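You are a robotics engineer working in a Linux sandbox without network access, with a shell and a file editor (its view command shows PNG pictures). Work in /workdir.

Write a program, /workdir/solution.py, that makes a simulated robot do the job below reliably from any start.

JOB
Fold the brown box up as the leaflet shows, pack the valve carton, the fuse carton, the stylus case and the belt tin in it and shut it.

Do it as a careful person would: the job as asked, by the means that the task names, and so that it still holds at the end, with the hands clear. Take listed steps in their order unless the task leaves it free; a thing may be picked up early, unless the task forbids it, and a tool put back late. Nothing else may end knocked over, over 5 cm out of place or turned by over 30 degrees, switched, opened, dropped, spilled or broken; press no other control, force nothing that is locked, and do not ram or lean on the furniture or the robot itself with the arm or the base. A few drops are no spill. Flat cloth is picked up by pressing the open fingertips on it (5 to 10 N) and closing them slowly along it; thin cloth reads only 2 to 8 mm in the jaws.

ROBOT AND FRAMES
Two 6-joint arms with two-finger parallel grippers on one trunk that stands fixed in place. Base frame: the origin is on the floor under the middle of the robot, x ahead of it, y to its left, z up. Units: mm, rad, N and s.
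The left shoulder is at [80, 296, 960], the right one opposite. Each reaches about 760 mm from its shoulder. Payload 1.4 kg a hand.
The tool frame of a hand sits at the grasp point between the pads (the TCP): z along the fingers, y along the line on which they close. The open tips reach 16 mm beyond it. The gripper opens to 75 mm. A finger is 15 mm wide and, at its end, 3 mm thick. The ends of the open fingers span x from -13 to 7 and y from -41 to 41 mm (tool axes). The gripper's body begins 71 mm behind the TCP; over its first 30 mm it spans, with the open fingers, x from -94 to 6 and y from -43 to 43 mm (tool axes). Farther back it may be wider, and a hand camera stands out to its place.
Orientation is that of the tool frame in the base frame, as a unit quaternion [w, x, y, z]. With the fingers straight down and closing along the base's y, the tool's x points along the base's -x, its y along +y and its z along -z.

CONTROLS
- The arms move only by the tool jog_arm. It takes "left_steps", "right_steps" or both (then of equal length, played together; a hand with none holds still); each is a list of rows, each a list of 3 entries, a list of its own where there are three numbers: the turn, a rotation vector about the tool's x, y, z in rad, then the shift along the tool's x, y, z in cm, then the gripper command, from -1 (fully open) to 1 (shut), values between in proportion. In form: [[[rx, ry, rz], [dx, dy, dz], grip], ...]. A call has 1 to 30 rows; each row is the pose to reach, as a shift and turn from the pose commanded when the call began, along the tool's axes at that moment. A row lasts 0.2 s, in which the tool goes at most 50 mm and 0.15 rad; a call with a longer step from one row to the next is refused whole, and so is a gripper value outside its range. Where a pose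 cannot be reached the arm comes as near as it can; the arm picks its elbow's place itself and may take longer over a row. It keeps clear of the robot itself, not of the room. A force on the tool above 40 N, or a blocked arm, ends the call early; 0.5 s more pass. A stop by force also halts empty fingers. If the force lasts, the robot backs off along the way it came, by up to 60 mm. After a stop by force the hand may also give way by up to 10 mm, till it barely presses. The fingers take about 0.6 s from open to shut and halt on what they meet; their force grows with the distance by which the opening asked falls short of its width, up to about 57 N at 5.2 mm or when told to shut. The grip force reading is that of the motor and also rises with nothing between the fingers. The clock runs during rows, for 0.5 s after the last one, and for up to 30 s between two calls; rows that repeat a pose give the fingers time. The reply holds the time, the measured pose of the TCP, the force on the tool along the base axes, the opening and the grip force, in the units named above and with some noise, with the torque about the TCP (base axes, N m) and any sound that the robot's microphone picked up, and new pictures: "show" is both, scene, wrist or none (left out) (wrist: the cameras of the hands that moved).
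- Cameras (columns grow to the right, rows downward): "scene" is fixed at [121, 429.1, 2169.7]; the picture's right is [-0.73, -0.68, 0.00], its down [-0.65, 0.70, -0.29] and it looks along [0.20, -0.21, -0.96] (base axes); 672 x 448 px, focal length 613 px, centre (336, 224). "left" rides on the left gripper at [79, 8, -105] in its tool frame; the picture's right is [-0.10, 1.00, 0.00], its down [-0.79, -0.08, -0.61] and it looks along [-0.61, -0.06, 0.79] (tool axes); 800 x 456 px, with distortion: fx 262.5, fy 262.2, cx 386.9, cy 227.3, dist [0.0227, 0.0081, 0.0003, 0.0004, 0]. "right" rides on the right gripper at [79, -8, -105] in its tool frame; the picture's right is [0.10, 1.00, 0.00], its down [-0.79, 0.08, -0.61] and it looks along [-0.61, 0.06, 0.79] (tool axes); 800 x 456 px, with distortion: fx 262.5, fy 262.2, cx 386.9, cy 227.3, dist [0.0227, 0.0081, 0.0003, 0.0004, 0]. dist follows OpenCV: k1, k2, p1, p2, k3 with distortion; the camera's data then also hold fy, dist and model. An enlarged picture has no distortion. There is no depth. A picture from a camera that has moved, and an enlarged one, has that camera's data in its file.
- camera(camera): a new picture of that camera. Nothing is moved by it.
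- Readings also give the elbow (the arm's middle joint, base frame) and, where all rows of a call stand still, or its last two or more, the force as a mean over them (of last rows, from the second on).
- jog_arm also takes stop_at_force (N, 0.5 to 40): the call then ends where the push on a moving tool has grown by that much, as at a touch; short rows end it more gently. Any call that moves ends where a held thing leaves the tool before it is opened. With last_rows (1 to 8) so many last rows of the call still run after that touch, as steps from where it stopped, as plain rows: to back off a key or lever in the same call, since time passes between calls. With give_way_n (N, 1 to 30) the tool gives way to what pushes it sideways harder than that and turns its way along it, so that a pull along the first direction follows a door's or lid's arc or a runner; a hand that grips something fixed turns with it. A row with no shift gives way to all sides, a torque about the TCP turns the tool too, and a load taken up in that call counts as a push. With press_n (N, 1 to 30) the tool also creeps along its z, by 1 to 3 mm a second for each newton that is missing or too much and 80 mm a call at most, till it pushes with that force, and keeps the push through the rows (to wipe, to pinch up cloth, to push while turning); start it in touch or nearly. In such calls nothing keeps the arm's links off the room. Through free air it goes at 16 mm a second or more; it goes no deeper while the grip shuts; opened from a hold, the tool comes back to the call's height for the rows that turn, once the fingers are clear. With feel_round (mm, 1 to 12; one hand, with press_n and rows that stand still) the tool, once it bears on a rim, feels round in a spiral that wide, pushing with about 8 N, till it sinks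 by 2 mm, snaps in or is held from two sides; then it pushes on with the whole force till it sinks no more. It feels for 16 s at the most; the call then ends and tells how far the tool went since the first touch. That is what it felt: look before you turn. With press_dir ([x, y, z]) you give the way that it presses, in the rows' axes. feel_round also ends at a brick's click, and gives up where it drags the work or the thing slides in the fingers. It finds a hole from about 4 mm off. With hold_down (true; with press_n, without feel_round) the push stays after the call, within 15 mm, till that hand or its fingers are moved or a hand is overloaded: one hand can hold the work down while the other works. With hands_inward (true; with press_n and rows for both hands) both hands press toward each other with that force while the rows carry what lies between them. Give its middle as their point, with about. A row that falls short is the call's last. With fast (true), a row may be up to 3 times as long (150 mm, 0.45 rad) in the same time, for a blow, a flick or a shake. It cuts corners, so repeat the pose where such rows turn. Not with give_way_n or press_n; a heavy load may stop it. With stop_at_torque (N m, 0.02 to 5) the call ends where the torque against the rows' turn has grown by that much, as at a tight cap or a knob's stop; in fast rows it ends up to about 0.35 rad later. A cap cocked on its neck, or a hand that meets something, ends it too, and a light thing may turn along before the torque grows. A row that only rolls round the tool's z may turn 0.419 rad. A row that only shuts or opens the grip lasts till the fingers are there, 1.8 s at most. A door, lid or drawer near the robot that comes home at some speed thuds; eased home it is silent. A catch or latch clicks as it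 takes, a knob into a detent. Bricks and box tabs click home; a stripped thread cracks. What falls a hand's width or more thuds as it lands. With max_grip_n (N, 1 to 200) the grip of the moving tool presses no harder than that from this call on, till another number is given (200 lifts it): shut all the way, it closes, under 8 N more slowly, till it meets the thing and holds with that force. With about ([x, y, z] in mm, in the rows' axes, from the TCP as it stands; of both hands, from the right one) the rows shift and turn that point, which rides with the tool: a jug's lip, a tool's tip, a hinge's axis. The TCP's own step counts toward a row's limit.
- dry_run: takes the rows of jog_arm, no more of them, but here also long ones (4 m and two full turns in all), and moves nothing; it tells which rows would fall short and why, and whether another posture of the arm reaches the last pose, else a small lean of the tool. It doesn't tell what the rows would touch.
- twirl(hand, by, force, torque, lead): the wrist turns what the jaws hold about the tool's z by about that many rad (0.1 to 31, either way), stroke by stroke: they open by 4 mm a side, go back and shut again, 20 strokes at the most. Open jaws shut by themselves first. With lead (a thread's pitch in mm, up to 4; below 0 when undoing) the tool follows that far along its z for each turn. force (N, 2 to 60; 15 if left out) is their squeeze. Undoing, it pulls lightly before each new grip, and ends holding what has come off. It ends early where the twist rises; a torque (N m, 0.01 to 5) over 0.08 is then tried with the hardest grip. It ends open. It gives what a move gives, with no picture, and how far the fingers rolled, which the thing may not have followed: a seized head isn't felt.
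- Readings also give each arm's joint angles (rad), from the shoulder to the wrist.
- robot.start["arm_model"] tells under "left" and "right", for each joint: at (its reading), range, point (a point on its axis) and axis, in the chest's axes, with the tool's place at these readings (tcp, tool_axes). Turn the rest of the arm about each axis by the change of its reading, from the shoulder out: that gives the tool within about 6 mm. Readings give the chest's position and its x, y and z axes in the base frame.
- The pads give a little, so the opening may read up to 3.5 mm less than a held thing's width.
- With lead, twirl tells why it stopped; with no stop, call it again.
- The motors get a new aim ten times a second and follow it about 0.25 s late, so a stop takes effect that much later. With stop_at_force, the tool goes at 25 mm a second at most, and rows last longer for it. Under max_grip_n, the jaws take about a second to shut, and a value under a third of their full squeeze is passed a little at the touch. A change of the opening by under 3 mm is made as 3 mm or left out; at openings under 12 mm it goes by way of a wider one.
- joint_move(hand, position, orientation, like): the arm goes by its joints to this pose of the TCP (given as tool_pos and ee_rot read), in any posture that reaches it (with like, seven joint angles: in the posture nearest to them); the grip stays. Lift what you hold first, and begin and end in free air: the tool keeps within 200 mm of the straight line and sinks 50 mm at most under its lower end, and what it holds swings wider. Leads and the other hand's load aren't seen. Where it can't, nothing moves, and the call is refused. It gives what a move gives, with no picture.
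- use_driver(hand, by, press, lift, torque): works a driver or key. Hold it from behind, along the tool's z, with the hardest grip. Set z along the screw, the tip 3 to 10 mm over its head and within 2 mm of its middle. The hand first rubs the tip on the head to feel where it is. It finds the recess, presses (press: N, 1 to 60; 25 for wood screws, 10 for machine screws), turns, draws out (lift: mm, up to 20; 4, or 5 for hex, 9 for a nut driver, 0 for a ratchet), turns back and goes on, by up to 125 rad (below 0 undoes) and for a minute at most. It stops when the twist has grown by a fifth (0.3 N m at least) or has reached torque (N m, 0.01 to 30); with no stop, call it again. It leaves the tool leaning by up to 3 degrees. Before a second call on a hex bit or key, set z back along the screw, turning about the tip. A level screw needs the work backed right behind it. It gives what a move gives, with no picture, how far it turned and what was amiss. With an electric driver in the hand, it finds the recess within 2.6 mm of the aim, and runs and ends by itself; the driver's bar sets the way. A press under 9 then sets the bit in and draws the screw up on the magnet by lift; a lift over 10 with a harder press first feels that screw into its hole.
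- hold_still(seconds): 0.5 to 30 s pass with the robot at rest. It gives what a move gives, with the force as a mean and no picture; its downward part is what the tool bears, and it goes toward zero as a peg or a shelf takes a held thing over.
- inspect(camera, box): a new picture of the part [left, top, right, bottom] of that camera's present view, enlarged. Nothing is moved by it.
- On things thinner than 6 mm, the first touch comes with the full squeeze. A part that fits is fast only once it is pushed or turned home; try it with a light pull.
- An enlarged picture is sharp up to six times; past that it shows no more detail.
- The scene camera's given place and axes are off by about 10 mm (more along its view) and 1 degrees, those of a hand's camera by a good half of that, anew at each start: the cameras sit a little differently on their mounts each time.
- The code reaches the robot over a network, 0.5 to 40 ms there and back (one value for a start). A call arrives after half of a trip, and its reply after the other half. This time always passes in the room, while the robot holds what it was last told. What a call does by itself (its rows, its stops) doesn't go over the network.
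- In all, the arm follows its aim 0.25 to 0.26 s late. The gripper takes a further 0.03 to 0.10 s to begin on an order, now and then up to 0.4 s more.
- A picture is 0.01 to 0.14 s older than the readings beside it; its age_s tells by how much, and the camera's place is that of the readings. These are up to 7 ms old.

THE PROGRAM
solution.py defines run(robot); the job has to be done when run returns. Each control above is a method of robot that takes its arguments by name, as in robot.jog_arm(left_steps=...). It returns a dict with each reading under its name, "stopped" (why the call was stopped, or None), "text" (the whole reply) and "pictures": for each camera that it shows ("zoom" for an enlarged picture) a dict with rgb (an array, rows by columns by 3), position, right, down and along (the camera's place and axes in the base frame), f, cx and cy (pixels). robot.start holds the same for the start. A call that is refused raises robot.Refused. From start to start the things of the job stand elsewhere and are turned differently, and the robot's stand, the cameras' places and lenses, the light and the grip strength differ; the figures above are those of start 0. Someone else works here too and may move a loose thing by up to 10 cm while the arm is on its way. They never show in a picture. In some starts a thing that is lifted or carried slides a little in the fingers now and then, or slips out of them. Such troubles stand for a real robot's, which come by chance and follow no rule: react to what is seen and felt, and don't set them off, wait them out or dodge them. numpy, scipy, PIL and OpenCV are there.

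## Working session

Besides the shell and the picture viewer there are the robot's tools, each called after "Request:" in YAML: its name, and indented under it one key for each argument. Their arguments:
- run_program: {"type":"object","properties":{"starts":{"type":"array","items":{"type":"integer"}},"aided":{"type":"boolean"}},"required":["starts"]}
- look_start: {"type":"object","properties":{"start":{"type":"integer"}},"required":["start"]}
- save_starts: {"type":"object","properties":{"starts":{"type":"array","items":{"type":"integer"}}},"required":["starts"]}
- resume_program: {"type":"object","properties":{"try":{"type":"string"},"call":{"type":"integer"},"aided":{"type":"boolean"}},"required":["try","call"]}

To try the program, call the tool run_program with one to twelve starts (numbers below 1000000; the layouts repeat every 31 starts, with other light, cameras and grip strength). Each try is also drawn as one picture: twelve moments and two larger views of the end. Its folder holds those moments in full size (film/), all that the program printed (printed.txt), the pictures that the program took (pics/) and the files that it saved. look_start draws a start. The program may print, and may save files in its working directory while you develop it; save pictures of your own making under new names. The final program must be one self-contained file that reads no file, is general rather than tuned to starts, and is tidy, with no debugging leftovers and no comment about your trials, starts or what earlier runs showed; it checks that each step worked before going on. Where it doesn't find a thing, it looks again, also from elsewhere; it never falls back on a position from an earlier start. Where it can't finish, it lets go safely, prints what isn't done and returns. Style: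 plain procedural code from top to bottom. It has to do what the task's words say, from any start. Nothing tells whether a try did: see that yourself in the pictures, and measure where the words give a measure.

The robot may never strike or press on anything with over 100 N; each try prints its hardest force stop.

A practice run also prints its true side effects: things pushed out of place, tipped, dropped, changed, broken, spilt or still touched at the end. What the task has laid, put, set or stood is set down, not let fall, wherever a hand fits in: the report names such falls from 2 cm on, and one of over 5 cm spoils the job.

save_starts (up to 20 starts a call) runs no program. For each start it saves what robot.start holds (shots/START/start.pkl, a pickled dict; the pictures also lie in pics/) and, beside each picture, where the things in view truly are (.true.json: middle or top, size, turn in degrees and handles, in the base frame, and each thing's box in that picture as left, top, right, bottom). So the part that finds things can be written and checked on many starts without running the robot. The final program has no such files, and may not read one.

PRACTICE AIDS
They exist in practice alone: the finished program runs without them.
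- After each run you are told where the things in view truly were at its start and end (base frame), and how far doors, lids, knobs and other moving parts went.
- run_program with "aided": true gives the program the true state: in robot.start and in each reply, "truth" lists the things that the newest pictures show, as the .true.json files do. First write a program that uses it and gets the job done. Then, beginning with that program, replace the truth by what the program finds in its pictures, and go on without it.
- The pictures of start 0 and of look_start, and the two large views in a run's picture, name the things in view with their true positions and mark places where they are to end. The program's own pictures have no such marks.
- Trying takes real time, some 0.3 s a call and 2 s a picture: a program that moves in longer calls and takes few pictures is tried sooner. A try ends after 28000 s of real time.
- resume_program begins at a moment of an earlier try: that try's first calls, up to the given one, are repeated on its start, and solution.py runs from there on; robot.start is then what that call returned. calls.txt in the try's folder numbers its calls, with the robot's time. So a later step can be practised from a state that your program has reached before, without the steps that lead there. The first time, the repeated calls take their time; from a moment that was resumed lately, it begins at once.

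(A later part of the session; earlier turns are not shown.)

```bash
cd /workdir && cat src/c_box.py src/d_survey.py
```

```text
# ---------------------------------------------------------------- the box and how it is seen

HALF_CARD = 1.4


def mirrored(outline):
    return [(-x, y) for x, y in reversed(outline)]


def whole(half):
    return half + mirrored(half)


def panel_table():
    """For each panel: its parent, a point on its crease, the azimuth at which it lies from there, its outline."""
    panels = {
        'floor': (None, (0, 0), 0, whole([(96.5, -69), (96.5, 69)])),
        'front wall': ('floor', (0, -69), -90, whole([(97.6, -117), (97.6, -69)])),
        'wall top': ('front wall', (0, -117), -90, whole([(93.4, -124), (93.4, -117)])),
        'inner wall': ('wall top', (0, -124), -90,
                       whole([(35.6, -168), (37.5, -171), (68.3, -171), (70.3, -168), (90.5, -168), (93, -124)])),
        'back wall': ('floor', (0, 69), 90, whole([(96.7, 69), (96.7, 117)])),
        'lid': ('back wall', (0, 117), 90, whole([(92.8, 117), (92.8, 246)])),
        'lid flap': ('lid', (0, 246), 90, whole([(87.9, 246), (76.3, 285.6)])),
    }
    side = [(96.5, -65.8), (144.5, -65.8), (144.5, 65.8), (96.5, 65.8)]
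    back_ear = [(99.8, 65.8), (142.6, 65.8), (142.7, 100.8), (133, 120.6), (99.8, 120.6)]
    front_ear = [(99.6, -124.5), (132.3, -124.5), (142.2, -104.9), (142.3, -65.8), (99.6, -65.8)]
    wing = [(92.2, 122.7), (100.5, 124.8), (108.6, 130.1), (116.4, 138.7), (125, 151.4), (132.8, 167.2), (133, 223),
            (92.2, 239.2)]
    for name, sign in (('left', -1), ('right', 1)):
        flip = mirrored if sign < 0 else list
        panels[name + ' side'] = ('floor', (96.5 * sign, 0), 90 - 90 * sign, flip(side))
        panels[name + ' back ear'] = (name + ' side', (120 * sign, 65.8), 90, flip(back_ear))
        panels[name + ' front ear'] = (name + ' side', (120 * sign, -65.8), -90, flip(front_ear))
        panels[name + ' lid wing'] = ('lid', (92.2 * sign, 192), 90 - 90 * sign, flip(wing))
    return {name: SimpleNamespace(parent=parent, crease=np.r_[crease, HALF_CARD], out=out,
                                  axis=np.cross(heading(out), Z), outline=np.array(outline, float))
            for name, (parent, crease, out, outline) in panels.items()}


PANELS = panel_table()
NAMES = list(PANELS)


def lineage(name):
    return [] if name == 'floor' else [name] + lineage(PANELS[name].parent)


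def edge_table():
    """Points along all outlines of the flat blank, each with its panel, its way, and the crease that it lies on."""
    rows = []
    for index, (name, panel) in enumerate(PANELS.items()):
        creases = [name] * (name != 'floor') + [other for other in NAMES if PANELS[other].parent == name]
        for a, b in zip(panel.outline, np.roll(panel.outline, -1, 0)):
            length = np.linalg.norm(b - a)
            count = int((length - 2) / 4.5) if length > 7.5 else 0
            for share in (np.arange(count) + 0.5) / max(count, 1):
                point, way = np.r_[a + share * (b - a), HALF_CARD], np.r_[(b - a) / length, 0]
                on = [other for other in creases if abs(way @ PANELS[other].axis) > 0.99
                      and abs((point - PANELS[other].crease) @ heading(PANELS[other].out)) < 1]
                rows.append((index, point, way, NAMES.index(on[0]) if on else 0))
    panel, point, way, crease = (np.array(column) for column in zip(*rows))
    return SimpleNamespace(panel=panel, point=point, way=way, crease=crease)


def border_table():
    """For each panel, the lines that bound it as rows of (a, b, c), with a x + b y + c above 0 inside."""
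    table = np.zeros((len(NAMES), 8, 3)) + [0, 0, 99]
    for index, panel in enumerate(PANELS.values()):
        hull = cv2.convexHull(panel.outline.astype('f4'))[:, 0].astype(float)
        inward = unit((np.roll(hull, -1, 0) - hull)[:, ::-1] * [-1, 1])
        table[index, :len(hull)] = np.c_[inward, -(inward * hull).sum(1)]
    return table


EDGES, BORDERS = edge_table(), border_table()
CARRIES = np.array([[name in lineage(other) for other in NAMES] for name in NAMES])


def panel_frames(angles):
    """Where each panel of the flat blank gets to at these crease angles, in the box frame."""
    frames = {'floor': np.eye(4)}
    for name in NAMES[1:]:
        panel = PANELS[name]
        frames[name] = frames[panel.parent] @ turn(panel.axis, angles[name], panel.crease)
    return np.array(list(frames.values()))


def rays_meet_card(frames, eye, points, own):
    """Whether the sight line to each point meets another panel before the point, and whether behind it."""
    R, place = frames[:, :3, :3], frames[:, :3, 3]
    start = np.einsum('pji,pj->pi', R, eye - place)
    ray = (points - eye) @ R
    rise = np.where(abs(ray[..., 2]) < 1e-6, 1e-6, ray[..., 2])
    share = (HALF_CARD - start[:, None, 2]) / rise
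    hit = start[:, None, :2] + share[..., None] * ray[..., :2]
    inside = (hit @ BORDERS[:, :, :2].transpose(0, 2, 1) + BORDERS[:, None, :, 2]).min(2)
    inside[own, np.arange(len(own))] = -99
    beyond = (share - 1) * abs(rise)
    return ((inside > -1) & (share > 0) & (beyond < -2)).any(0), ((inside > -2.5) & (beyond >= -2)).any(0)


def visible_edges(angles, eye, part=None):
    """The edge points that show from eye, in the box frame; clear tells those with no card behind them."""
    frames = panel_frames(angles)
    fold = np.array([90] + [angles[name] for name in NAMES[1:]])[EDGES.crease]
    pick = (fold > 25) & (CARRIES[NAMES.index(part)][EDGES.panel] if part else True)
    panel, on_crease, fold = EDGES.panel[pick], EDGES.crease[pick] > 0, fold[pick]
    R = frames[panel, :3, :3]
    point = np.einsum('nij,nj->ni', R, EDGES.point[pick]) + frames[panel, :3, 3]
    way, face = np.einsum('nij,nj->ni', R, EDGES.way[pick]), R[:, :, 2]
    outward, sight = np.cross(way, face), unit(eye - point)
    facing, cut_shows = (sight * face).sum(1), (sight * outward).sum(1) > 0
    inner = on_crease & (facing > 0)
    layer = np.where(inner, 1, np.sign(facing) * np.where(cut_shows, -1, 1))
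    away = outward * np.maximum(abs(facing), 0.05)[:, None] + face * (0.1 * layer)[:, None]
    point = point + HALF_CARD * (face * layer[:, None] - outward * (inner * np.minimum(fold / 90, 2))[:, None])
    hidden = rays_meet_card(frames, eye, point, panel)[0]
    backed = rays_meet_card(frames, eye, point + 5 * outward * on_crease[:, None], panel)[1]
    keep = ~hidden & (point[:, 2] > -1)
    return SimpleNamespace(point=point[keep], way=way[keep], away=away[keep], panel=panel[keep], frames=frames,
                           clear=(~backed & ~inner)[keep], crease=on_crease[keep])


def project(view, points):
    """The pixels of points given in the camera's frame; points out of its field land outside the picture."""
    depth = np.maximum(points[..., 2], 1.0)
    x, y = np.clip(points[..., 0] / depth, -3, 3), np.clip(points[..., 1] / depth, -3, 3)
    k1, k2, p1, p2, k3 = view.dist
    r = np.minimum(x * x + y * y, 4)
    grow = 1 + r * (k1 + r * (k2 + r * k3))
    x, y = x * grow + 2 * p1 * x * y + p2 * (r + 2 * x * x), y * grow + p1 * (r + 2 * y * y) + 2 * p2 * x * y
    return np.stack([x, y], -1) * view.focal + view.centre


def lookup(image, pixels):
    """The image's values at the nearest pixels, and 0 outside it."""
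    column, row = np.rint(pixels[..., 0]).astype(int), np.rint(pixels[..., 1]).astype(int)
    inside = (column >= 0) & (column < image.shape[1]) & (row >= 0) & (row < image.shape[0])
    values = image[np.where(inside, row, 0), np.where(inside, column, 0)]
    return values * inside.reshape(inside.shape + (1,) * (image.ndim - 2))


def brownness(rgb):
    """How much redder than blue each pixel is; where brightly lit card has run out of red, that is told from the green."""
    red, green, blue = np.moveaxis(rgb, -1, 0)
    return red + np.clip((red - 225) / 15, 0, 1) * np.maximum(0, 1.3 * green - red) - 1.15 * blue


def make_view(picture, hand, camera, hands):
    """A picture with its camera's true pose and the mask of where no hand is; hands holds their poses and gaps."""
    rgb = picture['rgb'].astype('f4')
    view = SimpleNamespace(rgb=rgb, hand=hand, pose=camera, dist=picture.get('dist', np.zeros(5)), slopes={},
                           focal=np.array([picture['f'], picture.get('fy', picture['f'])]),
                           centre=np.array([picture['cx'], picture['cy']]) - 0.5)
    view.shades = np.dstack([brownness(rgb), rgb.mean(2)])
    covered = np.zeros(rgb.shape[:2], 'u1')
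    for name, (T, gap) in hands.items():
        parts = hand_parts(gap)[:3 if name == hand else 5]
        for corners in parts:
            points = moved(inverse(camera) @ T, corners)
            if points[:, 2].max() > 30:
                cv2.fillConvexPoly(covered, cv2.convexHull(np.rint(project(view, points)).astype('i4')), 1)
    covered[:2], covered[-2:], covered[:, :2], covered[:, -2:] = 1, 1, 1, 1
    view.room = cv2.distanceTransform(1 - covered, cv2.DIST_L2, 3)
    return view


def slopes(view, blur):
    """The gradients of brownness and of brightness, each against the brightness round it, and the free mask."""
    if blur not in view.slopes:
        soft = cv2.GaussianBlur(view.shades, (0, 0), blur)
        down, right = np.gradient(soft, axis=(0, 1))
        scale = 2.5 * blur / (soft[..., 1:] + 15)
        free = (view.room > 4 + blur)[..., None]
        view.slopes[blur] = (np.dstack([right * scale, down * scale]) * free).astype('f4')
    return view.slopes[blur]


def image_edges(view, seen, edges):
    """Pixels, unit normals and lengths of the edge points; seen is the box's pose in the camera, or several."""
    R, place = np.swapaxes(seen[..., :3, :3], -1, -2), seen[..., None, :3, 3]
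    pixels = project(view, edges.point @ R + place)
    along = project(view, (edges.point + edges.way) @ R + place) - pixels
    normal = unit(along[..., ::-1] * [1, -1])
    outward = project(view, (edges.point + edges.away) @ R + place) - pixels
    return pixels, normal * np.sign((normal * outward).sum(-1, keepdims=True)), np.linalg.norm(along, axis=-1)


def edge_score(view, seen, edges, blur):
    """How well the picture bears these edges out."""
    pixels, normal, length = image_edges(view, seen, edges)
    slope = lookup(slopes(view, blur), pixels)
    across = slope[..., :2] * normal[..., :1] + slope[..., 2:] * normal[..., 1:]
    along = slope[..., :2] * normal[..., 1:] - slope[..., 2:] * normal[..., :1]
    outline = np.tanh(-across[..., 0] / 0.25) - np.tanh(abs(along[..., 0]) / 0.25)
    shading = np.tanh(abs(across[..., 1]) / 0.2) - np.tanh(abs(along[..., 1]) / 0.2)
    score = np.where(edges.clear, np.maximum(0.8 * outline + 0.3 * shading, 0.5 * shading), np.where(edges.crease, 0.25, 0.6) * shading)
    return ((score - 0.15 * slope.any(-1)) * np.minimum(length, 1.0)).sum(-1)


def search_pose(view, box, angles, reach, swing, step):
    """The best pose on a grid round box, reach wide to all sides and turned by up to swing."""
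    edges = visible_edges(angles, moved(inverse(box), view.pose[:3, 3]))
    sparse = slice(None, None, 3 if step > 5 else 2)
    edges = SimpleNamespace(**{key: value[sparse] for key, value in vars(edges).items()})
    x, y, yaw = planar(box)
    far = np.linalg.norm(view.pose[:3, 3] - box[:3, 3])
    blur = float(np.clip(np.round(0.7 * step * view.focal[0] / far), 2, 6))
    dx, dy = np.mgrid[-reach:reach + 1:step, -reach:reach + 1:step].reshape(2, -1)
    best = (-np.inf, box)
    for twist in np.arange(-swing, swing + 0.1, step / 2):
        boxes = on_table(x + dx, y + dy, yaw + twist)
        score = edge_score(view, inverse(view.pose) @ boxes, edges, blur)
        if score.max() > best[0]:
            best = (score.max(), boxes[score.argmax()])
    return best[1]


def search_angle(view, box, angles, name, low, high):
    seen, eye = inverse(view.pose) @ box, moved(inverse(box), view.pose[:3, 3])
    tries = np.arange(low, high + 0.1, 2.5)
    scores = [edge_score(view, seen, visible_edges({**angles, name: angle}, eye, name), 1.5) for angle in tries]
    return tries[np.argmax(scores)]


def nearest_edges(view, pixels, normal, clear, radius):
    """For each pixel, how far along its normal the picture's edge lies, whether there is one, and whether it shows."""
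    offsets = np.arange(-radius - 1, radius + 1.1, 0.5)
    grid = (pixels[:, None] + normal[:, None] * offsets[:, None]).astype('f4')
    soft = cv2.GaussianBlur(view.shades, (0, 0), max(0.7, radius / 10))
    profile = cv2.remap(soft, grid[..., 0], grid[..., 1], cv2.INTER_LINEAR, borderMode=cv2.BORDER_REPLICATE)
    fall = (profile[:, :-2] - profile[:, 2:]) / (profile[..., 1].mean(1) + 15)[:, None, None] * max(1, radius / 8)
    contrast = abs(fall[..., 1])
    strength = np.where(clear[:, None], np.maximum(fall[..., 0] + 0.25 * contrast, 0.4 * contrast), contrast)
    strength = strength * (lookup(view.room, grid)[:, 1:-1] > 3)
    offsets, rows = offsets[1:-1], np.arange(len(pixels))
    peak = np.clip((strength * (1 - 0.5 * (offsets / radius) ** 2)).argmax(1), 1, len(offsets) - 2)
    before, top, after = (strength[rows, peak + k] for k in (-1, 0, 1))
    offset = offsets[peak] + np.clip(0.25 * (before - after) / np.minimum(before - 2 * top + after, -1e-6), -0.5, 0.5)
    shows = lookup(view.room, pixels) > 6
    return offset, shows & (top > np.where(clear, 0.04, 0.025)) & (top >= np.maximum(before, after)), shows


def fit_box(view, box, angles, slack, pose_slack, radii):
    """Draws the box's pose and the angles named in slack to the picture's edges; the slacks say how far they may go."""
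    names, angles, eye = list(slack), dict(angles), view.pose[:3, 3]
    prior = 1 / np.r_[pose_slack, [slack[name] for name in names]] ** 2
    gone = np.zeros(len(prior))
    for radius in radii:
        seen = inverse(view.pose) @ box
        edges = visible_edges(angles, moved(inverse(box), eye))
        pixels, normal, length = image_edges(view, seen, edges)
        offset, found, shows = nearest_edges(view, pixels, normal, edges.clear, radius)
        motions = [np.broadcast_to(axis, edges.point.shape) for axis in (X, Y, Z)]
        motions += [np.cross(np.radians(axis), edges.point) for axis in (X, Y, Z)]
        for name in names:
            index, panel = NAMES.index(name), PANELS[name]
            frame = edges.frames[index]
            swing = np.cross(np.radians(frame[:3, :3] @ panel.axis), edges.point - moved(frame, panel.crease))
            motions.append(swing * CARRIES[index][edges.panel][:, None])
        nudged = project(view, moved(seen, edges.point + 0.01 * np.array(motions)))
        rates = ((nudged - pixels) * normal).sum(-1).T / 0.01
        trust = found * np.minimum(length, 1) * np.where(edges.clear, 1, np.where(edges.crease, 0.1, 0.3))
        change = np.zeros(len(prior))
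        for scale in (radius, radius / 2, radius / 3, radius / 4):
            weight = trust / (1 + ((offset - rates @ change) / scale) ** 2) ** 2 / max(1, radius / 4) ** 2
            known = rates.T @ (rates * weight[:, None])
            change = np.linalg.solve(known + np.diag(prior), rates.T @ (weight * offset) - prior * gone)
        gone += change
        box = box @ pose(spin(np.radians(change[3:6])), change[:3])
        for name, step in zip(names, change[6:]):
            angles[name] += step
    agrees, counts = found & (abs(offset - rates @ change) < 1.3), shows & edges.clear
    doubt = np.sqrt(np.diag(np.linalg.inv(known + np.diag(prior))))
    return SimpleNamespace(box=box, angles=angles, known=known[:6, :6], doubt=dict(zip(names, doubt[6:])),
                           place_doubt=doubt[[0, 1, 5]].max(), support=(agrees & counts).sum(),
                           match=(agrees & counts).sum() / max(counts.sum(), 1))


# ---------------------------------------------------------------- calibration and the map of the table

USUAL_ERRORS = np.array([0.5] * 3 + [2.5] * 3 + [15] * 3 + [5, 5, 8] + [0.5] * 3)
FLAT = {name: 0.0 for name in NAMES[1:]}
MAT_RIM = 28.0
MAP_CELL = 4.0
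MAP_X, MAP_Y = np.meshgrid(np.arange(100, 900, MAP_CELL), np.arange(-600, 800, MAP_CELL), indexing='ij')


def small_motion(values):
    return pose(spin(np.radians(values[3:])), values[:3])


def snapshot(hand):
    """A picture, with the readings of both arms and the camera's nominal seat on the hand."""
    picture = ask('camera', camera=hand)['pictures'][hand]
    axes = Rotation.from_matrix(np.array([picture['right'], picture['down'], picture['along']]).T).as_matrix()
    return SimpleNamespace(hand=hand, picture=picture, joints={name: read_joints(name) for name in HANDS},
                           gaps={name: opening(name) for name in HANDS},
                           seat=inverse(read_pose(hand)) @ pose(axes, picture['position']))


def camera_pose(shot, errors):
    return tips_at(shot.hand, shot.joints[shot.hand], errors) @ shot.seat @ small_motion(errors[9:])


def view_of(shot):
    hands = {name: (tips_at(name, shot.joints[name]), shot.gaps[name]) for name in HANDS}
    return make_view(shot.picture, shot.hand, camera_pose(shot, S.errors[shot.hand]), hands)


def fingertip_corners(shot, mount):
    corners = [(6, sign * (shot.gaps[shot.hand] / 2 + 1.1), 0) for sign in (-1, 1)]
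    return moved(inverse(shot.seat @ small_motion(mount)), corners)


def find_fingertips(shots, view):
    """The pixels of the two open fingertips, which stay dark while the scene behind them changes."""
    bright = np.percentile([shot.picture['rgb'].max(2) for shot in shots], 70, axis=0).astype('f4')
    tips = []
    for column, row in np.rint(project(view, fingertip_corners(shots[0], np.zeros(6)))).astype(int):
        patch = cv2.resize(bright[row - 30:row + 45, column - 30:column + 31], None, fx=4, fy=4, interpolation=cv2.INTER_CUBIC)
        dark = patch < (np.percentile(patch[-60:], 12) + np.median(patch[:60])) / 2
        labels = cv2.connectedComponents(dark.astype('u1'))[1]
        rows, columns = np.nonzero(labels == np.bincount(labels[-8:][dark[-8:]], minlength=1).argmax())
        top = rows < rows.min() + 10
        tips.append((np.array([columns[top].mean(), rows[top].mean()]) + 0.5) / 4 + [column - 30.5, row - 30.5])
    return np.array(tips)


def solve_calibration(shots, fingertips, moved_at):
    """The errors of arms and cameras, and the blank's pose (anew from shot moved_at on), that suit the shots."""
    def misfit(values):
        arms = dict(zip(HANDS, values[:30].reshape(2, 15)))
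        errors = [values[:30] / np.tile(USUAL_ERRORS, 2), (values[30:33] - values[33:]) / 100]
        for hand, q in S.first_joints.items():
            errors.append((tips_at(hand, q, arms[hand]) - as_read(hand, q))[:3, 3] / 5)
        for index, shot in enumerate(shots):
            blank = on_table(*(values[30:33] if index < moved_at else values[33:]))
            error = inverse(camera_pose(shot, arms[shot.hand]) @ shot.seen) @ blank
            error = shot.weights @ np.r_[error[:3, 3], np.degrees(spin_of(error[:3, :3]))]
            errors.append(error / (1 + error @ error / 100) ** 0.4)
        for hand, (shot, view, pixels) in fingertips.items():
            errors.append((project(view, fingertip_corners(shot, arms[hand][9:])) - pixels).ravel())
        return np.concatenate(errors)

    start = [S.errors[hand] for hand in HANDS] + [planar(S.box)] * 2
    return least_squares(misfit, np.concatenate(start), loss='soft_l1', f_scale=3, max_nfev=12, ftol=1e-3)


def calibrate(shots, fingertips):
    best = solve_calibration(shots, fingertips, 0)
    if best.cost > 4 * len(shots) + 30:
        other = min((solve_calibration(shots, fingertips, k) for k in range(1, len(shots))), key=lambda fit: fit.cost, default=best)
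        best = other if other.cost < best.cost - 20 else best
    for hand, values in zip(HANDS, best.x[:30].reshape(2, 15)):
        S.errors[hand] = values
        S.aim[hand] = way(tips_at(hand, S.joints[hand]), S.aim[hand].gap)
    S.box = on_table(*best.x[33:])
    return best.cost


def sight_blank(hand, searches, least):
    """A shot in which the flat blank matches by least or more, with its pose in the camera and how sure that is."""
    shot, fits = snapshot(hand), []
    view = view_of(shot)
    for reach, swing, step in searches:
        guess = search_pose(view, S.box, FLAT, reach, swing, step)
        fits.append(fit_box(view, guess, FLAT, {}, [30, 30, 30, 5, 5, 8], (24, 24, 16, 12, 8, 5, 4, 3, 3)[0 if step > 5 else 3:]))
        if fits[-1].match > 0.6 and fits[-1].support > 80:
            break
    fit = max(fits, key=lambda fit: fit.match * fit.support)
    if fit.match < least or fit.support < 80:
        return None
    _, points, axes = linkage(hand, shot.joints[hand])
    play_of_joints = np.c_[np.cross(axes, fit.box[:3, 3] - points) @ fit.box[:3, :3], np.degrees(axes @ fit.box[:3, :3])]
    spread = 0.0025 ** 2 * play_of_joints.T @ play_of_joints + np.linalg.inv(fit.known) + np.diag([0.2] * 3 + [0.003] * 3)
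    shot.seen, shot.weights = inverse(view.pose) @ fit.box, np.linalg.cholesky(np.linalg.inv(spread)).T
    S.box = on_table(*planar(fit.box))
    return shot


def viewpoint(hand, target, roll=0, lean=0, sideways=0, height=180):
    """A reachable pose from which the hand's camera sees the target in the free part of its picture."""
    azimuth = outward(hand, target)
    for extra in (0, -8, 8, -16, 16, -24, -32, -40):
        T = turn(heading(azimuth), sideways) @ hand_pose(ZERO, azimuth + 180 + roll, lean + extra, azimuth)
        eye, ray = moved(T, [79, 0, -121]), T[:3, :3] @ [-sin(20), 0, cos(20)]
        T = shift(target - eye + ray * (TABLE + height + eye[2] - target[2]) / ray[2]) @ T
        ahead = moved(T, np.vstack(hand_parts(OPEN)))[:, 0]
        T = shift(X * max(190 - ahead.min(), min(0, S.farthest - ahead.max()))) @ T
        if joints_for(hand, T)[1] > 0.1:
            return T
    return None


def find_blank():
    """The first sight of the blank, from high up and from several places if need be."""
    for y, roll in ((170, 0), (260, 45), (60, -45), (330, 0), (0, 0)):
        S.box = on_table(450, y, 0)
        travel('left', viewpoint('left', S.box[:3, 3], roll, height=270), OPEN, 220, WORLD)
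        shot = sight_blank('left', [(200, 65, 10)], 0.6)
        if shot:
            return shot
    raise Setback('the flat box was not found')


def take_calibration_shots(hand, shots, fingertips, postures):
    for roll, lean, sideways, height in postures:
        own = [shot for shot in shots if shot.hand == hand]
        T = viewpoint(hand, moved(S.box, [0, 10 + 40 * SIDE[hand], 0]), roll, lean, sideways, height)
        if T is not None:
            travel(hand, T, OPEN, 130, WORLD)
            shot = sight_blank(hand, [(80, 10, 8) if len(own) < 2 else (24, 4, 4), (140, 40, 10)], 0.6 if len(shots) < 4 else 0.45)
            if shot:
                shots.append(shot)
                calibrate(shots, fingertips)
    own = [shot for shot in shots if shot.hand == hand]
    if len(own) < 4:
        raise Setback(f'the {hand} camera saw the flat box too seldom')
    fingertips[hand] = (own[0], view_of(own[0]), find_fingertips(own, view_of(own[0])))
    calibrate(shots, fingertips)


def table_picture(shots):
    """The table from above, put together from the shots, in colours against that of the mat, which is noted."""
    layers, greys = [], {hand: [] for hand in HANDS}
    for shot in shots:
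        view = view_of(shot)
        cells = np.dstack([MAP_X, MAP_Y, MAP_X * 0 + TABLE])
        pixels = project(view, moved(inverse(view.pose), cells))
        blank = np.zeros(MAP_X.shape, 'u1')
        for panel in PANELS.values():
            corners = moved(view.pose @ shot.seen, np.c_[panel.outline, np.zeros(len(panel.outline))])
            cv2.fillPoly(blank, [np.rint(map_cell(corners)).astype('i4')], 1)
        apart = cv2.distanceTransform(1 - blank, cv2.DIST_L2, 3) * MAP_CELL
        steep = np.linalg.norm(cells - view.pose[:3, 3], axis=2) < 2.6 * (view.pose[2, 3] - TABLE)
        shows = (lookup(view.room, pixels) > 8) & steep
        colour = lookup(cv2.GaussianBlur(view.rgb, (0, 0), 1), pixels) + 3
        round_blank = colour[shows & (apart > 8) & (apart < 40)]
        brown = round_blank[:, 0] / round_blank[:, 2]
        greys[shot.hand].append(np.median(round_blank[brown <= np.median(brown)], 0))
        colour = colour / greys[shot.hand][-1]
        colour[apart < 9] = 1
        layers.append(np.ma.array(colour, mask=np.repeat(~shows[..., None], 3, 2)))
    S.grey = {hand: np.median(greys[hand], 0) for hand in HANDS}
    return np.ma.median(np.ma.array(layers), 0).filled(np.nan)


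def map_cell(points):
    return np.stack([points[..., 1] - MAP_Y[0, 0], points[..., 0] - MAP_X[0, 0]], -1) / MAP_CELL


def border_of_mat(brown, places, low, high):
    """Between low and high, the place at which the wooden rim gives way to the mat; a row of brown to each place."""
    step = np.nanmean(np.nan_to_num(np.roll(brown, 2, 0) + np.roll(brown, 4, 0) - np.roll(brown, -2, 0) - np.roll(brown, -4, 0)), 1)
    sharp = np.nan_to_num(np.roll(brown, 1, 0) - np.roll(brown, -1, 0)).mean(1)
    return places[np.argmax((step + sharp) * (places > low) * (places < high))]


def foot_of_leaflet(colour):
    """The middle and the azimuth of the line along which the leaflet stands on the mat."""
    light = np.nan_to_num(np.clip(colour[..., 2], 1, 1.6), nan=1)
    x, y = np.mgrid[520:860:4, -100:480:20].reshape(2, -1, 1)
    along, best = np.linspace(-200, 200, 30), (-np.inf,)
    for yaw in range(-24, 25, 2):
        line = np.dstack([x - along * sin(yaw), y + along * cos(yaw)])
        step = sum(np.sign(k) * lookup(light, map_cell(line + [k, 0])) for k in (-12, -5, 5, 12)).mean(1)
        best = max(best, (step.max(), x[step.argmax(), 0], y[step.argmax(), 0], yaw))
    return best[1:]


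def distance_from(mask):
    """How far each cell of the map lies outside the mask; below 0 inside it."""
    outside, inside = (cv2.distanceTransform(cells.astype('u1'), cv2.DIST_L2, 5) for cells in (~mask, mask))
    return (outside - inside - 0.5 * np.sign(outside - inside)) * MAP_CELL


def map_table(colour):
    """Finds the table's near and left edge, and how far each place is from the board and from the leaflet."""
    x, y, _ = planar(S.box)
    brown = np.clip(np.log(colour[..., 0] / colour[..., 2]) / 0.5, 0, 1)
    near = border_of_mat(brown[:, abs(MAP_Y[0] - y - 60) < 260], MAP_X[:, 0], 180, x - 60)
    left = -border_of_mat(brown[(MAP_X[:, 0] > near) & (MAP_X[:, 0] < near + 340), ::-1].T, -MAP_Y[0, ::-1], -760, -y - 200)
    S.near_edge, S.left_edge = near - MAT_RIM, left + MAT_RIM
    foot_x, foot_y, yaw = foot_of_leaflet(colour)
    behind = (MAP_X - foot_x) * cos(yaw) + (MAP_Y - foot_y) * sin(yaw)
    S.from_leaflet = distance_from((behind > 0) & (abs(MAP_Y - foot_y) < 240))
    S.farthest = foot_x - 215 * abs(sin(yaw)) - 20
    wood = (np.nan_to_num(brown, nan=1) > 0.55) | (np.nanmax(abs(np.log(np.nan_to_num(colour, nan=1))), 2) > 0.7)
    wood &= (MAP_X > near + 6) & (MAP_Y < y - 100) & (behind < -10)
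    wood = cv2.morphologyEx(wood.astype('u1'), cv2.MORPH_OPEN, np.ones((4, 4), 'u1'))
    board = np.maximum.accumulate(wood[:, ::-1], 1)[:, ::-1] > 0
    first = np.searchsorted(MAP_X[:, 0], near + 12)
    board[first - 12:first] = board[first]
    S.from_board = distance_from(board)


def survey():
    for hand in HANDS:
        anchor(hand, rest_pose(hand))
    shots, fingertips = [find_blank()], {}
    calibrate(shots, fingertips)
    S.farthest = moved(S.box, EDGES.point)[:, 0].max()
    take_calibration_shots('left', shots, fingertips, [(-80, -10, 0, 230), (80, -10, 0, 230), (95, 0, -25, 130),
                                                       (20, -35, 0, 130), (-95, 0, 25, 130), (0, 22, 0, 130),
                                                       (-30, -15, -35, 120), (30, -15, 35, 120)])
    park('left')
    take_calibration_shots('right', shots, fingertips, [(0, 0, 0, 250), (-75, -20, 0, 220), (75, -20, 0, 220),
                                                        (90, -45, 0, 120), (0, -10, 0, 130), (-30, -25, 30, 130),
                                                        (40, -25, -30, 130)])
    park('right')
    map_table(table_picture(shots))
    return True
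```

```bash
cd /workdir && sed -n 1,194p src/f_fold.py; echo ......; sed -n 246,470p src/f_fold.py
```

```text
# ---------------------------------------------------------------- sides, wings and the lid's flap

# For each flap: a point on its crease, its length, the angle to fold it to, how often, and the least rest wanted.
FLAPS = {'left side': ((-96.5, 0), 48, 138, 3, 71), 'right side': ((96.5, 0), 48, 138, 3, 71),
         'left lid wing': ((-92.2, 193), 41, 128, 1, 55), 'right lid wing': ((92.2, 193), 41, 128, 1, 55),
         'lid flap': ((-10, 246), 39.6, 110, 1, 44)}
RAISED, SQUARE = 22, 88


def flap(name, side):
    """A flap as the left hand works on it, with its camera to one side or the other along the crease."""
    crease, length, top, times, rest = FLAPS[name]
    out = PANELS[name].out
    return SimpleNamespace(name=name, crease=np.r_[crease, 0], length=length, top=top, times=times, rest=rest, out=out,
                           outward=heading(out), camera_side=out + 90 * side, side=side)


def on_base(f, depth):
    """A point of the panel that carries the flap, that far from the crease."""
    return (f.crease - depth * f.outward)[:2]


def near_flap(f):
    return 0.5 * f.crease[:2] + [0, 0.25 * f.crease[1]]


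def look_at_flap(name, low, high):
    """Looks at a flap from beyond its crease, because from within two of its angles give the same outline."""
    f = flap(name, 1)
    facing = planar(S.box)[2] + f.out - outward('left', moved(S.box, f.crease)) - 180
    rolls = sorted((0, 50, -50, 98, -98), key=lambda roll: 0.002 * abs(roll) - cos(roll - facing))
    look(0.95 * f.crease[:2], {name: (low, high)}, postures=[(roll, -15) for roll in rolls[:2]])


def pinned(f, depth, lean, gap, press=0, push=0, height=2.8, asked=None, share=1.0, **pace):
    """The inner fingertip on the base, depth from the crease, and the hand leaning over the base."""
    middle = f.crease + f.outward * (gap / 2 * cos(lean) - depth) + Z * (height + gap / 2 * sin(lean))
    return way(hand_pose(middle, f.camera_side, lean, f.out + 180), gap if asked is None else asked,
               -press * Z - push * f.outward, [0, -f.side * gap / 2 * share, 0], **pace)


def pinned_to(f, depth, out, height, press, **options):
    """As pinned, with the outer fingertip that far out from the crease and that high."""
    return pinned(f, depth, atan2(height - 2.8, out + depth), min(OPEN, np.hypot(out + depth, height - 2.8)), press, **options)


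def land(f, depth, lean, press, share):
    move('left', [pinned(f, depth, lean, OPEN, height=8, stride=12), pinned(f, depth, lean, OPEN, height=6, rows=2),
                  pinned(f, depth, lean, OPEN, 0, height=2, rows=2), pinned(f, depth, lean, OPEN, 3, 0, 2, share=share, rows=2),
                  pinned(f, depth, lean, OPEN, press, share=share, rows=4)])


def gap_at_edge(f, depth, angle, lean):
    """The opening at a lean, when the flap's edge, met at angle, stays on the same spot of the outer finger."""
    spot = (depth + f.length * cos(angle)) * sin(2.5) + f.length * sin(angle) * cos(2.5)
    now = lean + np.degrees(np.arcsin(min(1, (spot + depth * sin(lean)) / f.length)))
    return depth * cos(lean) + f.length * cos(now - lean), now


def pry(f, depth, angle, tilt, press):
    """With the base pinned, the outer finger catches the flap's edge and the hand tilts; gives the likely rest.

    A finger that sticks on the table short of the edge is eased and drawn in harder.
    """
    def pinching(lean, press, **options):
        return pinned(f, depth, lean, gap_at_edge(f, depth, angle, lean)[0], press, 3, asked=0, **options)

    gap = gap_at_edge(f, depth, angle, -2.5)[0]
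    move('left', [pinching(-2.5, press, share=0.5, rows=rows) for rows in (1, 4)], grip=12)
    if opening('left') > gap + 0.5:
        move('left', [pinned(f, depth, -2.5, OPEN, 11, share=0.4, rows=2)]
             + [pinned(f, depth, -2.5, gap - 5, force, 3, share=0.5, rows=rows) for force, rows in ((11, 2), (11, 5), (press, 3))], grip=35)
    gap, now = gap_at_edge(f, depth, angle, tilt)
    move('left', [pinching(4, press, rows=6)] + [pinching(lean, press) for lean, in ramp(5, (4, tilt))]
         + [pinching(tilt + 1, press - 3, rows=2), pinned(f, depth, tilt, gap, 9, rows=2), pinned(f, depth, tilt - 8, OPEN, 7, rows=3),
            pinned(f, depth, -2.5, OPEN, 6, share=0.5, rows=4)], grip=12)
    return 0.57 * (now - 9)


def by_faces(f, angle, radius):
    """The flap, standing at angle, between the fingers, whose tips are radius from the crease."""
    tips = f.crease + HALF_CARD * Z + radius * (Z * sin(angle) + f.outward * cos(angle))
    return hand_pose(tips, f.camera_side, angle - 90, f.out + 180)


def scoop(f, angle, lean):
    """The waypoints that take the outer finger under the raised edge and shut the jaws, and the radius of the grip."""
    depth = min(18, (f.length * sin(angle) - 1.5) / cos(lean))
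    up, across = f.outward * sin(lean) + Z * cos(lean), Z * sin(lean) - f.outward * cos(lean)

    def at(now, gap, off=ZERO):
        edge = f.crease + f.length * (f.outward * cos(now) + Z * sin(now))
        return hand_pose(edge - depth * up + across * gap / 2 + off, f.camera_side, lean, f.out)

    def needed(now):
        return (depth * cos(now + lean) + 2.8) / sin(now + lean)

    path = [way(at(angle, 60, 14 * f.outward + 35 * Z), 60), way(at(angle, 60, 14 * f.outward + 8 * Z), 60, stride=12),
            way(at(angle, 60, 10 * f.outward), 60, rows=2), way(at(angle, needed(angle) + 8), needed(angle) + 8, rows=6)]
    path += [way(at(now, needed(now)), needed(now) - 3 if needed(now) > 11 else 0) for now in np.linspace(angle, 90 - lean, 7)]
    return path + [way(by_faces(f, 90 - lean, f.length - depth), 0)], f.length - depth


def raise_flap(name):
    """Pries a flat flap up until it stays high enough for a finger to get under it."""
    if S.angles[name] >= RAISED:
        return True
    depth = min(27, OPEN - FLAPS[name][1] - 7)
    wishes = [plan([pinned(f, depth, -2.5, OPEN), pinned(f, depth, 34, 45), pinned(f, depth, -2.5, OPEN, height=30)]
                   + scoop(f, 24, 15)[0][1::5], rests=[on_base(f, depth - 8), on_base(f, 60)], flap=f)
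              for f in (flap(name, 1), flap(name, -1))]
    f = arrange(wishes, near_flap(wishes[0].flap)).flap
    park('right')
    approach('left', pinned(f, depth, -2.5, OPEN, height=30).pose, OPEN)
    angle = max(0, S.angles[name])
    for tilt in (18, 32) if angle < 8 else (35,):
        land(f, depth, -2.5, 19, 0.4)
        angle = pry(f, depth, angle, tilt, 19)
    move('left', [pinned(f, depth, -2.5, OPEN, height=4, rows=3), pinned(f, depth, -2.5, OPEN, height=45)])
    S.angles[name] = min(angle, RAISED - 4)
    look_at_flap(name, 0, 80)
    return S.angles[name] >= RAISED


def fold_flap(name):
    """Takes a raised flap by its faces and bends it well past upright, so that it stays up."""
    if S.angles[name] >= FLAPS[name][4]:
        return True
    if not raise_flap(name):
        return False
    angle = S.angles[name]
    wishes = [plan(scoop(f, angle, min(lean, 88 - angle))[0][::2], rests=[on_base(f, 50)], worth=worth, flap=f, lean=min(lean, 88 - angle))
              for lean, worth in ((20, 0), (14, -8)) for f in (flap(name, 1), flap(name, -1))]
    chosen = arrange(wishes, near_flap(wishes[0].flap))
    f, (path, radius) = chosen.flap, scoop(chosen.flap, S.angles[name], chosen.lean)
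    park('right')
    approach('left', path[0].pose, 60)
    S.angles[name] = min(angle, RAISED - 4)
    move('left', path[1:])
    clamp('left', 1, 5, name)
    loose = 82 if f.times > 1 else 72
    move('left', [way(by_faces(f, loose, radius), rows=2)])
    S.angles[name] = loose
    arrange([plan([way(by_faces(f, now, reach), 30) for now, reach in ((f.top, radius), (110, radius), (loose, radius + 35))],
                  rests=[on_base(f, 110)])], held=way(by_faces(f, loose, radius), 0))
    for _ in range(f.times):
        move('left', [way(by_faces(f, now, radius)) for now in [*np.arange(loose + 3, f.top, 6.5), f.top, f.top]])
        move('left', [way(by_faces(f, now, radius)) for now in [*np.arange(f.top, loose, -6.5), loose]])
    leave_hold(35)
    S.angles[name] = f.rest + 6
    look_at_flap(name, 15, 100)
    return S.angles[name] >= f.rest


def flattening(f, angle, depth=46, press=19):
    """The waypoints along which the outer finger lays a wing flat on the lid, and those that let it up again."""
    down = []
    for now, lean in [(angle, 6)] + ramp(8, (angle, 120), (6, 31)):
        gap = depth * cos(lean) + f.length * cos(now - lean) if now - lean < 90 else depth * sin(now) / sin(now - lean)
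        down.append(pinned(f, depth, lean, min(gap, OPEN), press, 4))
    down += [pinned_to(f, depth, 25 * cos(now) + 1.4 * sin(now), 1.4 + 25 * sin(now) - 1.4 * cos(now), press, push=4) for now in (130, 140, 150)]
    down += [pinned_to(f, depth + 3, -26, 9, press, share=0), pinned_to(f, depth + 10, -27, 6, press, share=-0.5),
             pinned_to(f, depth + 10, -27, 4, press + 2, share=-1, rows=3)]
    up = [pinned_to(f, depth + 5, -26, 9, press, share=0)]
    up += [pinned_to(f, depth, out, height, 0.8 * press) for out, height in ((-22, 13), (-14, 21), (-4, 24), (8, 22))]
    return down, up + [pinned(f, depth, 8, 72, 0.6 * press, rows=3)]


def flatten_wing(name):
    """Creases a wing flat onto the lid; it then stands square by itself and goes into the box with the lid."""
    if S.angles[name] >= SQUARE:
        return True
    if not fold_flap(name):
        return False
    wishes = [plan([pinned(f, 46, 6, OPEN, height=48)] + flattening(f, 65)[0][::4], rests=[on_base(f, 5), on_base(f, 70)], flap=f)
              for f in (flap(name, 1), flap(name, -1))]
    f = arrange(wishes, near_flap(wishes[0].flap)).flap
    angle = S.angles[name]
    first = min(46, 63 - f.length * cos(angle))
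    park('right')
    approach('left', pinned(f, first, 6, OPEN, height=48).pose, OPEN)
    move('left', [pinned(f, first, 6, OPEN, height=9, stride=12), pinned(f, 46, 6, OPEN, height=8, rows=3)])
    for _ in range(3 if angle < 80 else 2):
        land(f, 46, 6, 19, 1)
        for path in flattening(f, angle):
            move('left', path)
        angle = max(angle, 85)
    move('left', [pinned(f, 46, 8, 72, rows=2), pinned(f, 46, 8, 72, height=55, stride=15)])
    S.angles[name] = 92
    look_at_flap(name, 50, 115)
    return S.angles[name] >= SQUARE


# ---------------------------------------------------------------- the ears
......

# ---------------------------------------------------------------- the front wall

def along_strip(angle):
    return np.array([0, -cos(angle), sin(angle)])


def off_strip(angle):
    return np.array([0, sin(angle), cos(angle)])


def straddle(middle, lean, slant):
    """The jaws along the box's y and the camera to the left; the hand leans backward by lean, and to the left by slant."""
    return slanted(hand_pose(middle, 180, lean, 90), slant)


def fingertip(tip, finger, lean, gap, slant, force=ZERO, **pace):
    """A waypoint for one fingertip of the right hand: finger is 1 for the rear one and -1 for the front one."""
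    T = straddle(np.asarray(tip, float), lean, slant)
    return way(shift(-finger * gap / 2 * T[:3, 1]) @ T, gap, force, [0, finger * gap / 2, 0], **pace)


def holding_side(angle=89, press=0, rows=1):
    """The left hand on the left side, leaning back out of the right hand's way."""
    return way(side_grip('left side', angle, 30, 90, 26), None, [0, -press / 6, -press], rows=rows)


def under_front_wall(angle, slant, force=0):
    tip = [5, -69, HALF_CARD] + 35 * along_strip(angle) - HALF_CARD * off_strip(angle)
    return fingertip(tip, -1, -46, OPEN, slant, force * off_strip(angle))


def raise_front_wall():
    """The left hand lifts the blank's front end, and a finger of the right hand goes under it and pushes it upright."""
    if S.angles['front wall'] >= 25:
        return True

    def entry(slant):
        return [fingertip([5, y, z], -1, -50, OPEN, slant, stride=9) for y, z in ((-192, 45), (-190, 18), (-172, 16), (-125, 6), (-103, 6))]

    tilted = turn(X, -5, 285 * Y) @ holding_side(68).pose
    slant = arrange([plan([holding_side(), way(backed_out(holding_side(78).pose, 42), 36), way(tilted)],
                          entry(slant) + [under_front_wall(90, slant)], [(-70, 0), (0, -69), (0, 170)], worth, slant=slant)
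                     for slant, worth in ((10, 0), (20, -8))], (0, -20)).slant
    take_hold(holding_side(S.angles['left side'] + 2).pose, 36, 1, 5, 'left side')
    path = entry(slant)
    travel('right', path[0].pose, OPEN)
    play([way(tilted, rows=5), way(tilted, rows=2)], [way(path[1].pose, at=path[1].at, rows=5)])
    move('right', path[2:])
    play([holding_side(rows=5), holding_side(press=18, rows=4)], [way(path[-1].pose, force=5 * Z, at=path[-1].at, rows=7)])
    follow('right', [(under_front_wall(angle, slant), off_strip(angle)) for angle in (40, 55, 65, 75, 85, 92, 98)], 5, 14)
    move('right', [under_front_wall(angle, slant, force) for angle, force in ramp(5, (90, 45), (7, 0))]
         + [fingertip([5, y, z], -1, -48, OPEN, slant, stride=12) for y, z in ((-125, 17), (-185, 28), (-215, 60))])
    move('left', [holding_side(80, rows=4)])
    leave_hold()
    S.angles['front wall'] = 38
    look(focus=(0, -30), doubtful={'front wall': (0, 70)})
    return S.angles['front wall'] >= 25


def on_inner_wall(front, top, inner, reach):
    """The point of the inner wall's outer face that lies reach from its crease."""
    total = front + top + inner
    return ([5, -69, HALF_CARD] + 48 * along_strip(front) + 7 * along_strip(front + top) + reach * along_strip(total)
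            - HALF_CARD * off_strip(total))


def taking_down(slant):
    """The steps in which the rear finger takes the inner wall down, with the front finger close before the wall."""
    return [(fingertip([5, -34, height], 1, -5, 37, slant), -Z) for height in (24, 18, 12, 6, 3)]


def rolling_flat(slant):
    """The way in, and the stages in which the rear finger stands the strip up and bends it over the ears.

    A stage is its steps, its first push and its hardest one.
    """
    def step(tip, lean, gap, push):
        return fingertip(tip, 1, lean, gap, slant), off_strip(push)

    first = S.angles['front wall'] - 5
    touch = on_inner_wall(first, S.angles['wall top'], S.angles['inner wall'], 14)
    entry = [fingertip(touch + off, 1, -50, 10, slant, stride=10) for off in ([0, -56, 25], [0, -48, -2], [0, -2, -2])]
    up = [step(on_inner_wall(front, bend, bend, 14), lean, gap, front + 2 * bend)
          for front, bend, lean, gap in ramp(6, (first, 90), (0, 5), (-50, -40), (10, 50))]
    over = [step(on_inner_wall(90, top, 8, 14), lean, 50, 96 + 0.8 * top) for top, lean in ramp(9, (5, 104), (-40, -15))]
    across = [step(on_inner_wall(90, 90, inner, reach), -15, 50, push) for inner, reach, push in ((5, 21, 145), (10, 28, 150), (25, 28, 190))]
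    across += [step(on_inner_wall(90, 95, 35, 28), lean, gap, 200) for lean, gap in ramp(2, (-15, -5), (50, 37))]
    return entry, [(up, 1, 8), (over, 6, 22), (across + taking_down(slant), 6, 16)]


def rolling_curled(slant):
    """The same for a strip that has been rolled and has sprung open: the front finger holds it up."""
    def step(front, back, height):
        lean, gap = atan2(front - height, back + 70.4), np.hypot(front - height, back + 70.4)
        return fingertip([5, back, height], 1, lean, gap, slant, 5 * Y), -Z

    first = S.angles['front wall']
    touch = under_front_wall(first, slant)
    entry = [way(shift(off) @ touch.pose, OPEN, stride=10) for off in ([0, -48, 20], [0, -45, -2], [0, -5, -2])]
    up = [(under_front_wall(angle, slant), off_strip(angle)) for angle, in ramp(6, (first, 90))]
    over = [step(*place) for place in ((36, -28, 74), (36, -37, 58), (33, -37, 49), (30, -36, 40), (25, -35, 31))]
    return entry, [(up, 1, 8), (over + taking_down(slant), 0, 16)]


def squeezing(gap, height, lean, slant):
    """The jaws round the rolled wall, with the front finger on its face."""
    return straddle([5, gap / 2 - 70.4, height], lean, slant)


def look_at_front_wall():
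    sprung = {**dict.fromkeys(LOCKED, 80), 'front wall': 50, 'wall top': 50, 'inner wall': 55}
    ranges = {'front wall': (0, 70)}
    look(focus=(0, -20), guesses=[(LOCKED, {}), (sprung, ranges), ({**sprung, 'wall top': 15, 'inner wall': 10}, ranges)])


def front_wall_is_rolled():
    return S.angles['inner wall'] == LOCKED['inner wall']


def roll_front_wall():
    """Rolls the front wall's strip over the ears and squeezes the inner wall against them."""
    if front_wall_is_rolled():
        return True
    if not raise_front_wall():
        return False
    rolling = rolling_curled if S.angles['wall top'] + S.angles['inner wall'] > 60 else rolling_flat

    def waypoints(slant):
        entry, stages = rolling(slant)
        return (entry + [point for steps, _, _ in stages for point, _ in steps[::-4]]
                + [way(squeezing(10, 60, -3, slant), 25), way(squeezing(10, 5, 2.5, slant), 25)])

    slant = arrange([plan([holding_side(), way(backed_out(holding_side(78).pose, 42), 36)], waypoints(slant), [(-70, 0), (0, -69)],
                          worth, slant=slant) for slant, worth in ((10, 0), (20, -6), (28, -14))], (0, -20)).slant
    take_hold(holding_side(S.angles['left side'] + 2).pose, 36, 1, 5, 'left side')
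    move('left', [holding_side(rows=3), holding_side(press=18, rows=4)])
    entry, stages = rolling(slant)
    travel('right', entry[0].pose, entry[0].gap)
    move('right', entry[1:])
    for stage in stages:
        follow('right', *stage)
    S.heard = ''
    move('right', [way(squeezing(gap, 4, -3, slant), 0) for gap in (37, 30, 20, 10, 10)]
         + [way(squeezing(10, 5, 2.5, slant), force=-4 * Z, rows=rows) for rows in (4, 2)])
    move('right', [way(squeezing(10, 5, 2, slant), gap, rows=rows) for gap, rows in ((13, 7), (25, 2))]
         + [way(squeezing(10, 8, -3, slant), rows=3), way(squeezing(10, 80, -3, slant), stride=15)])
    move('left', [holding_side(rows=2), holding_side(88, rows=2)])
    leave_hold()
    look_at_front_wall()
    return front_wall_is_rolled()


def on_wall_top(x, press=0, lean=-56, over=2, **pace):
    """The right hand's shut fingers, leaning far forward, on the front wall's top with their tips over its inner edge."""
    return fingertip([x, over - 60.5, 52 - over * cos(lean) / sin(-lean)], 1, lean, 0, 0, [0, press / 7, -press], **pace)


def press_wall_top(places):
    """Presses the front wall's top at each place, given as its x and how far the tips reach over the edge."""
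    lean = arrange([plan(right=[way(raised(on_wall_top(x, 0, lean, over).pose, up), 0) for x, over in places for up in (0, 25)],
                         rests=[(x, -69) for x, _ in places], worth=worth, lean=lean) for lean, worth in ((-56, 0), (-45, -5))]).lean
    park('left')
    approach('right', raised(on_wall_top(places[0][0], 0, lean).pose, 22), 0, 100)
    for x, over in places:
        T = on_wall_top(x, 0, lean, over).pose
        move('right', [way(raised(T, 14), stride=15), way(T, rows=3)] + [on_wall_top(x, 23, lean, over, rows=rows) for rows in (8, 3)])
        move('right', [way(T, rows=4), way(raised(T, 24), rows=2)])


def lock_tabs():
    """Presses the front wall's top down until both tabs have clicked into the floor."""
    if not roll_front_wall():
        return False
    for places in ([(5, 3)], [(5, 9)], [(-45, 5), (45, 5)]):
        if S.heard.count('click') < 2:
            press_wall_top(places)
    if S.heard.count('click') < 2:
        look_at_front_wall()
        if front_wall_is_rolled():
            work_front_wall()
    return S.heard.count('click') >= 2


# ---------------------------------------------------------------- the back wall

def tipped(angle, slant, press=0, **pace):
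    """The left hand on the front wall, when the tray is tipped back by angle and pressed down at its back crease."""
    T = turn(X, -angle, PANELS['back wall'].crease) @ straddle([0, -65.5, 26], 0, slant)
    return way(T, 0, -press * Z, moved(inverse(T), 112 * Y), **pace)


def work_front_wall(tip=0):
    """Takes the front wall, tips the tray back by tip and down again, and leans the wall inward, which seats its tabs."""
    slant = arrange([plan([tipped(angle, slant) for angle in (tip, 0, tip / 2)] + [way(backed_out(tipped(0, slant).pose, 42), 40)],
                          rests=[(-60, 69), (60, 69), (-60, 135), (60, 135)], worth=worth, slant=slant)
                     for slant, worth in ((20, 0), (8, -4), (30, -4))]).slant
    park('right')
    upright = tipped(0, slant).pose
    take_hold(upright, 40, 6, 12, 'front wall')
    try:
        move('left', [tipped(angle, slant, min(12, angle)) for angle in [*range(0, tip, 4), tip, tip]])
    except Setback as setback:
        print(f'While tipping the tray: {setback}')
        tip = int(np.degrees(np.linalg.norm(spin_of(upright[:3, :3].T @ aim('left')[:3, :3]))))
    move('left', [tipped(angle, slant, max(0, angle / 4 - 10)) for angle in [*range(tip, 0, -6), 0]] + [way(upright, force=-4 * Z, rows=4)])
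    move('left', [way(turn(X, -lean, [0, -65.5, 30]) @ upright, force=-16 * Z, rows=rows) for lean, rows in ((0, 5), (8, 5), (16, 5), (16, 2))])
    move('left', [way(aim('left'), 24, rows=6)])
    leave_hold()


def raise_back_wall():
    """Tips the tray onto its back wall and down again, which creases the back wall so that it stays up."""
    if S.angles['back wall'] < 22:
        work_front_wall(84)
        S.angles.update({'back wall': 33, 'lid': 17})
        look(doubtful={'back wall': (0, 60), 'lid': (0, 40)})
    press_wall_top([(5, 2), (5, 9)])
    return S.angles['back wall'] >= 22
```

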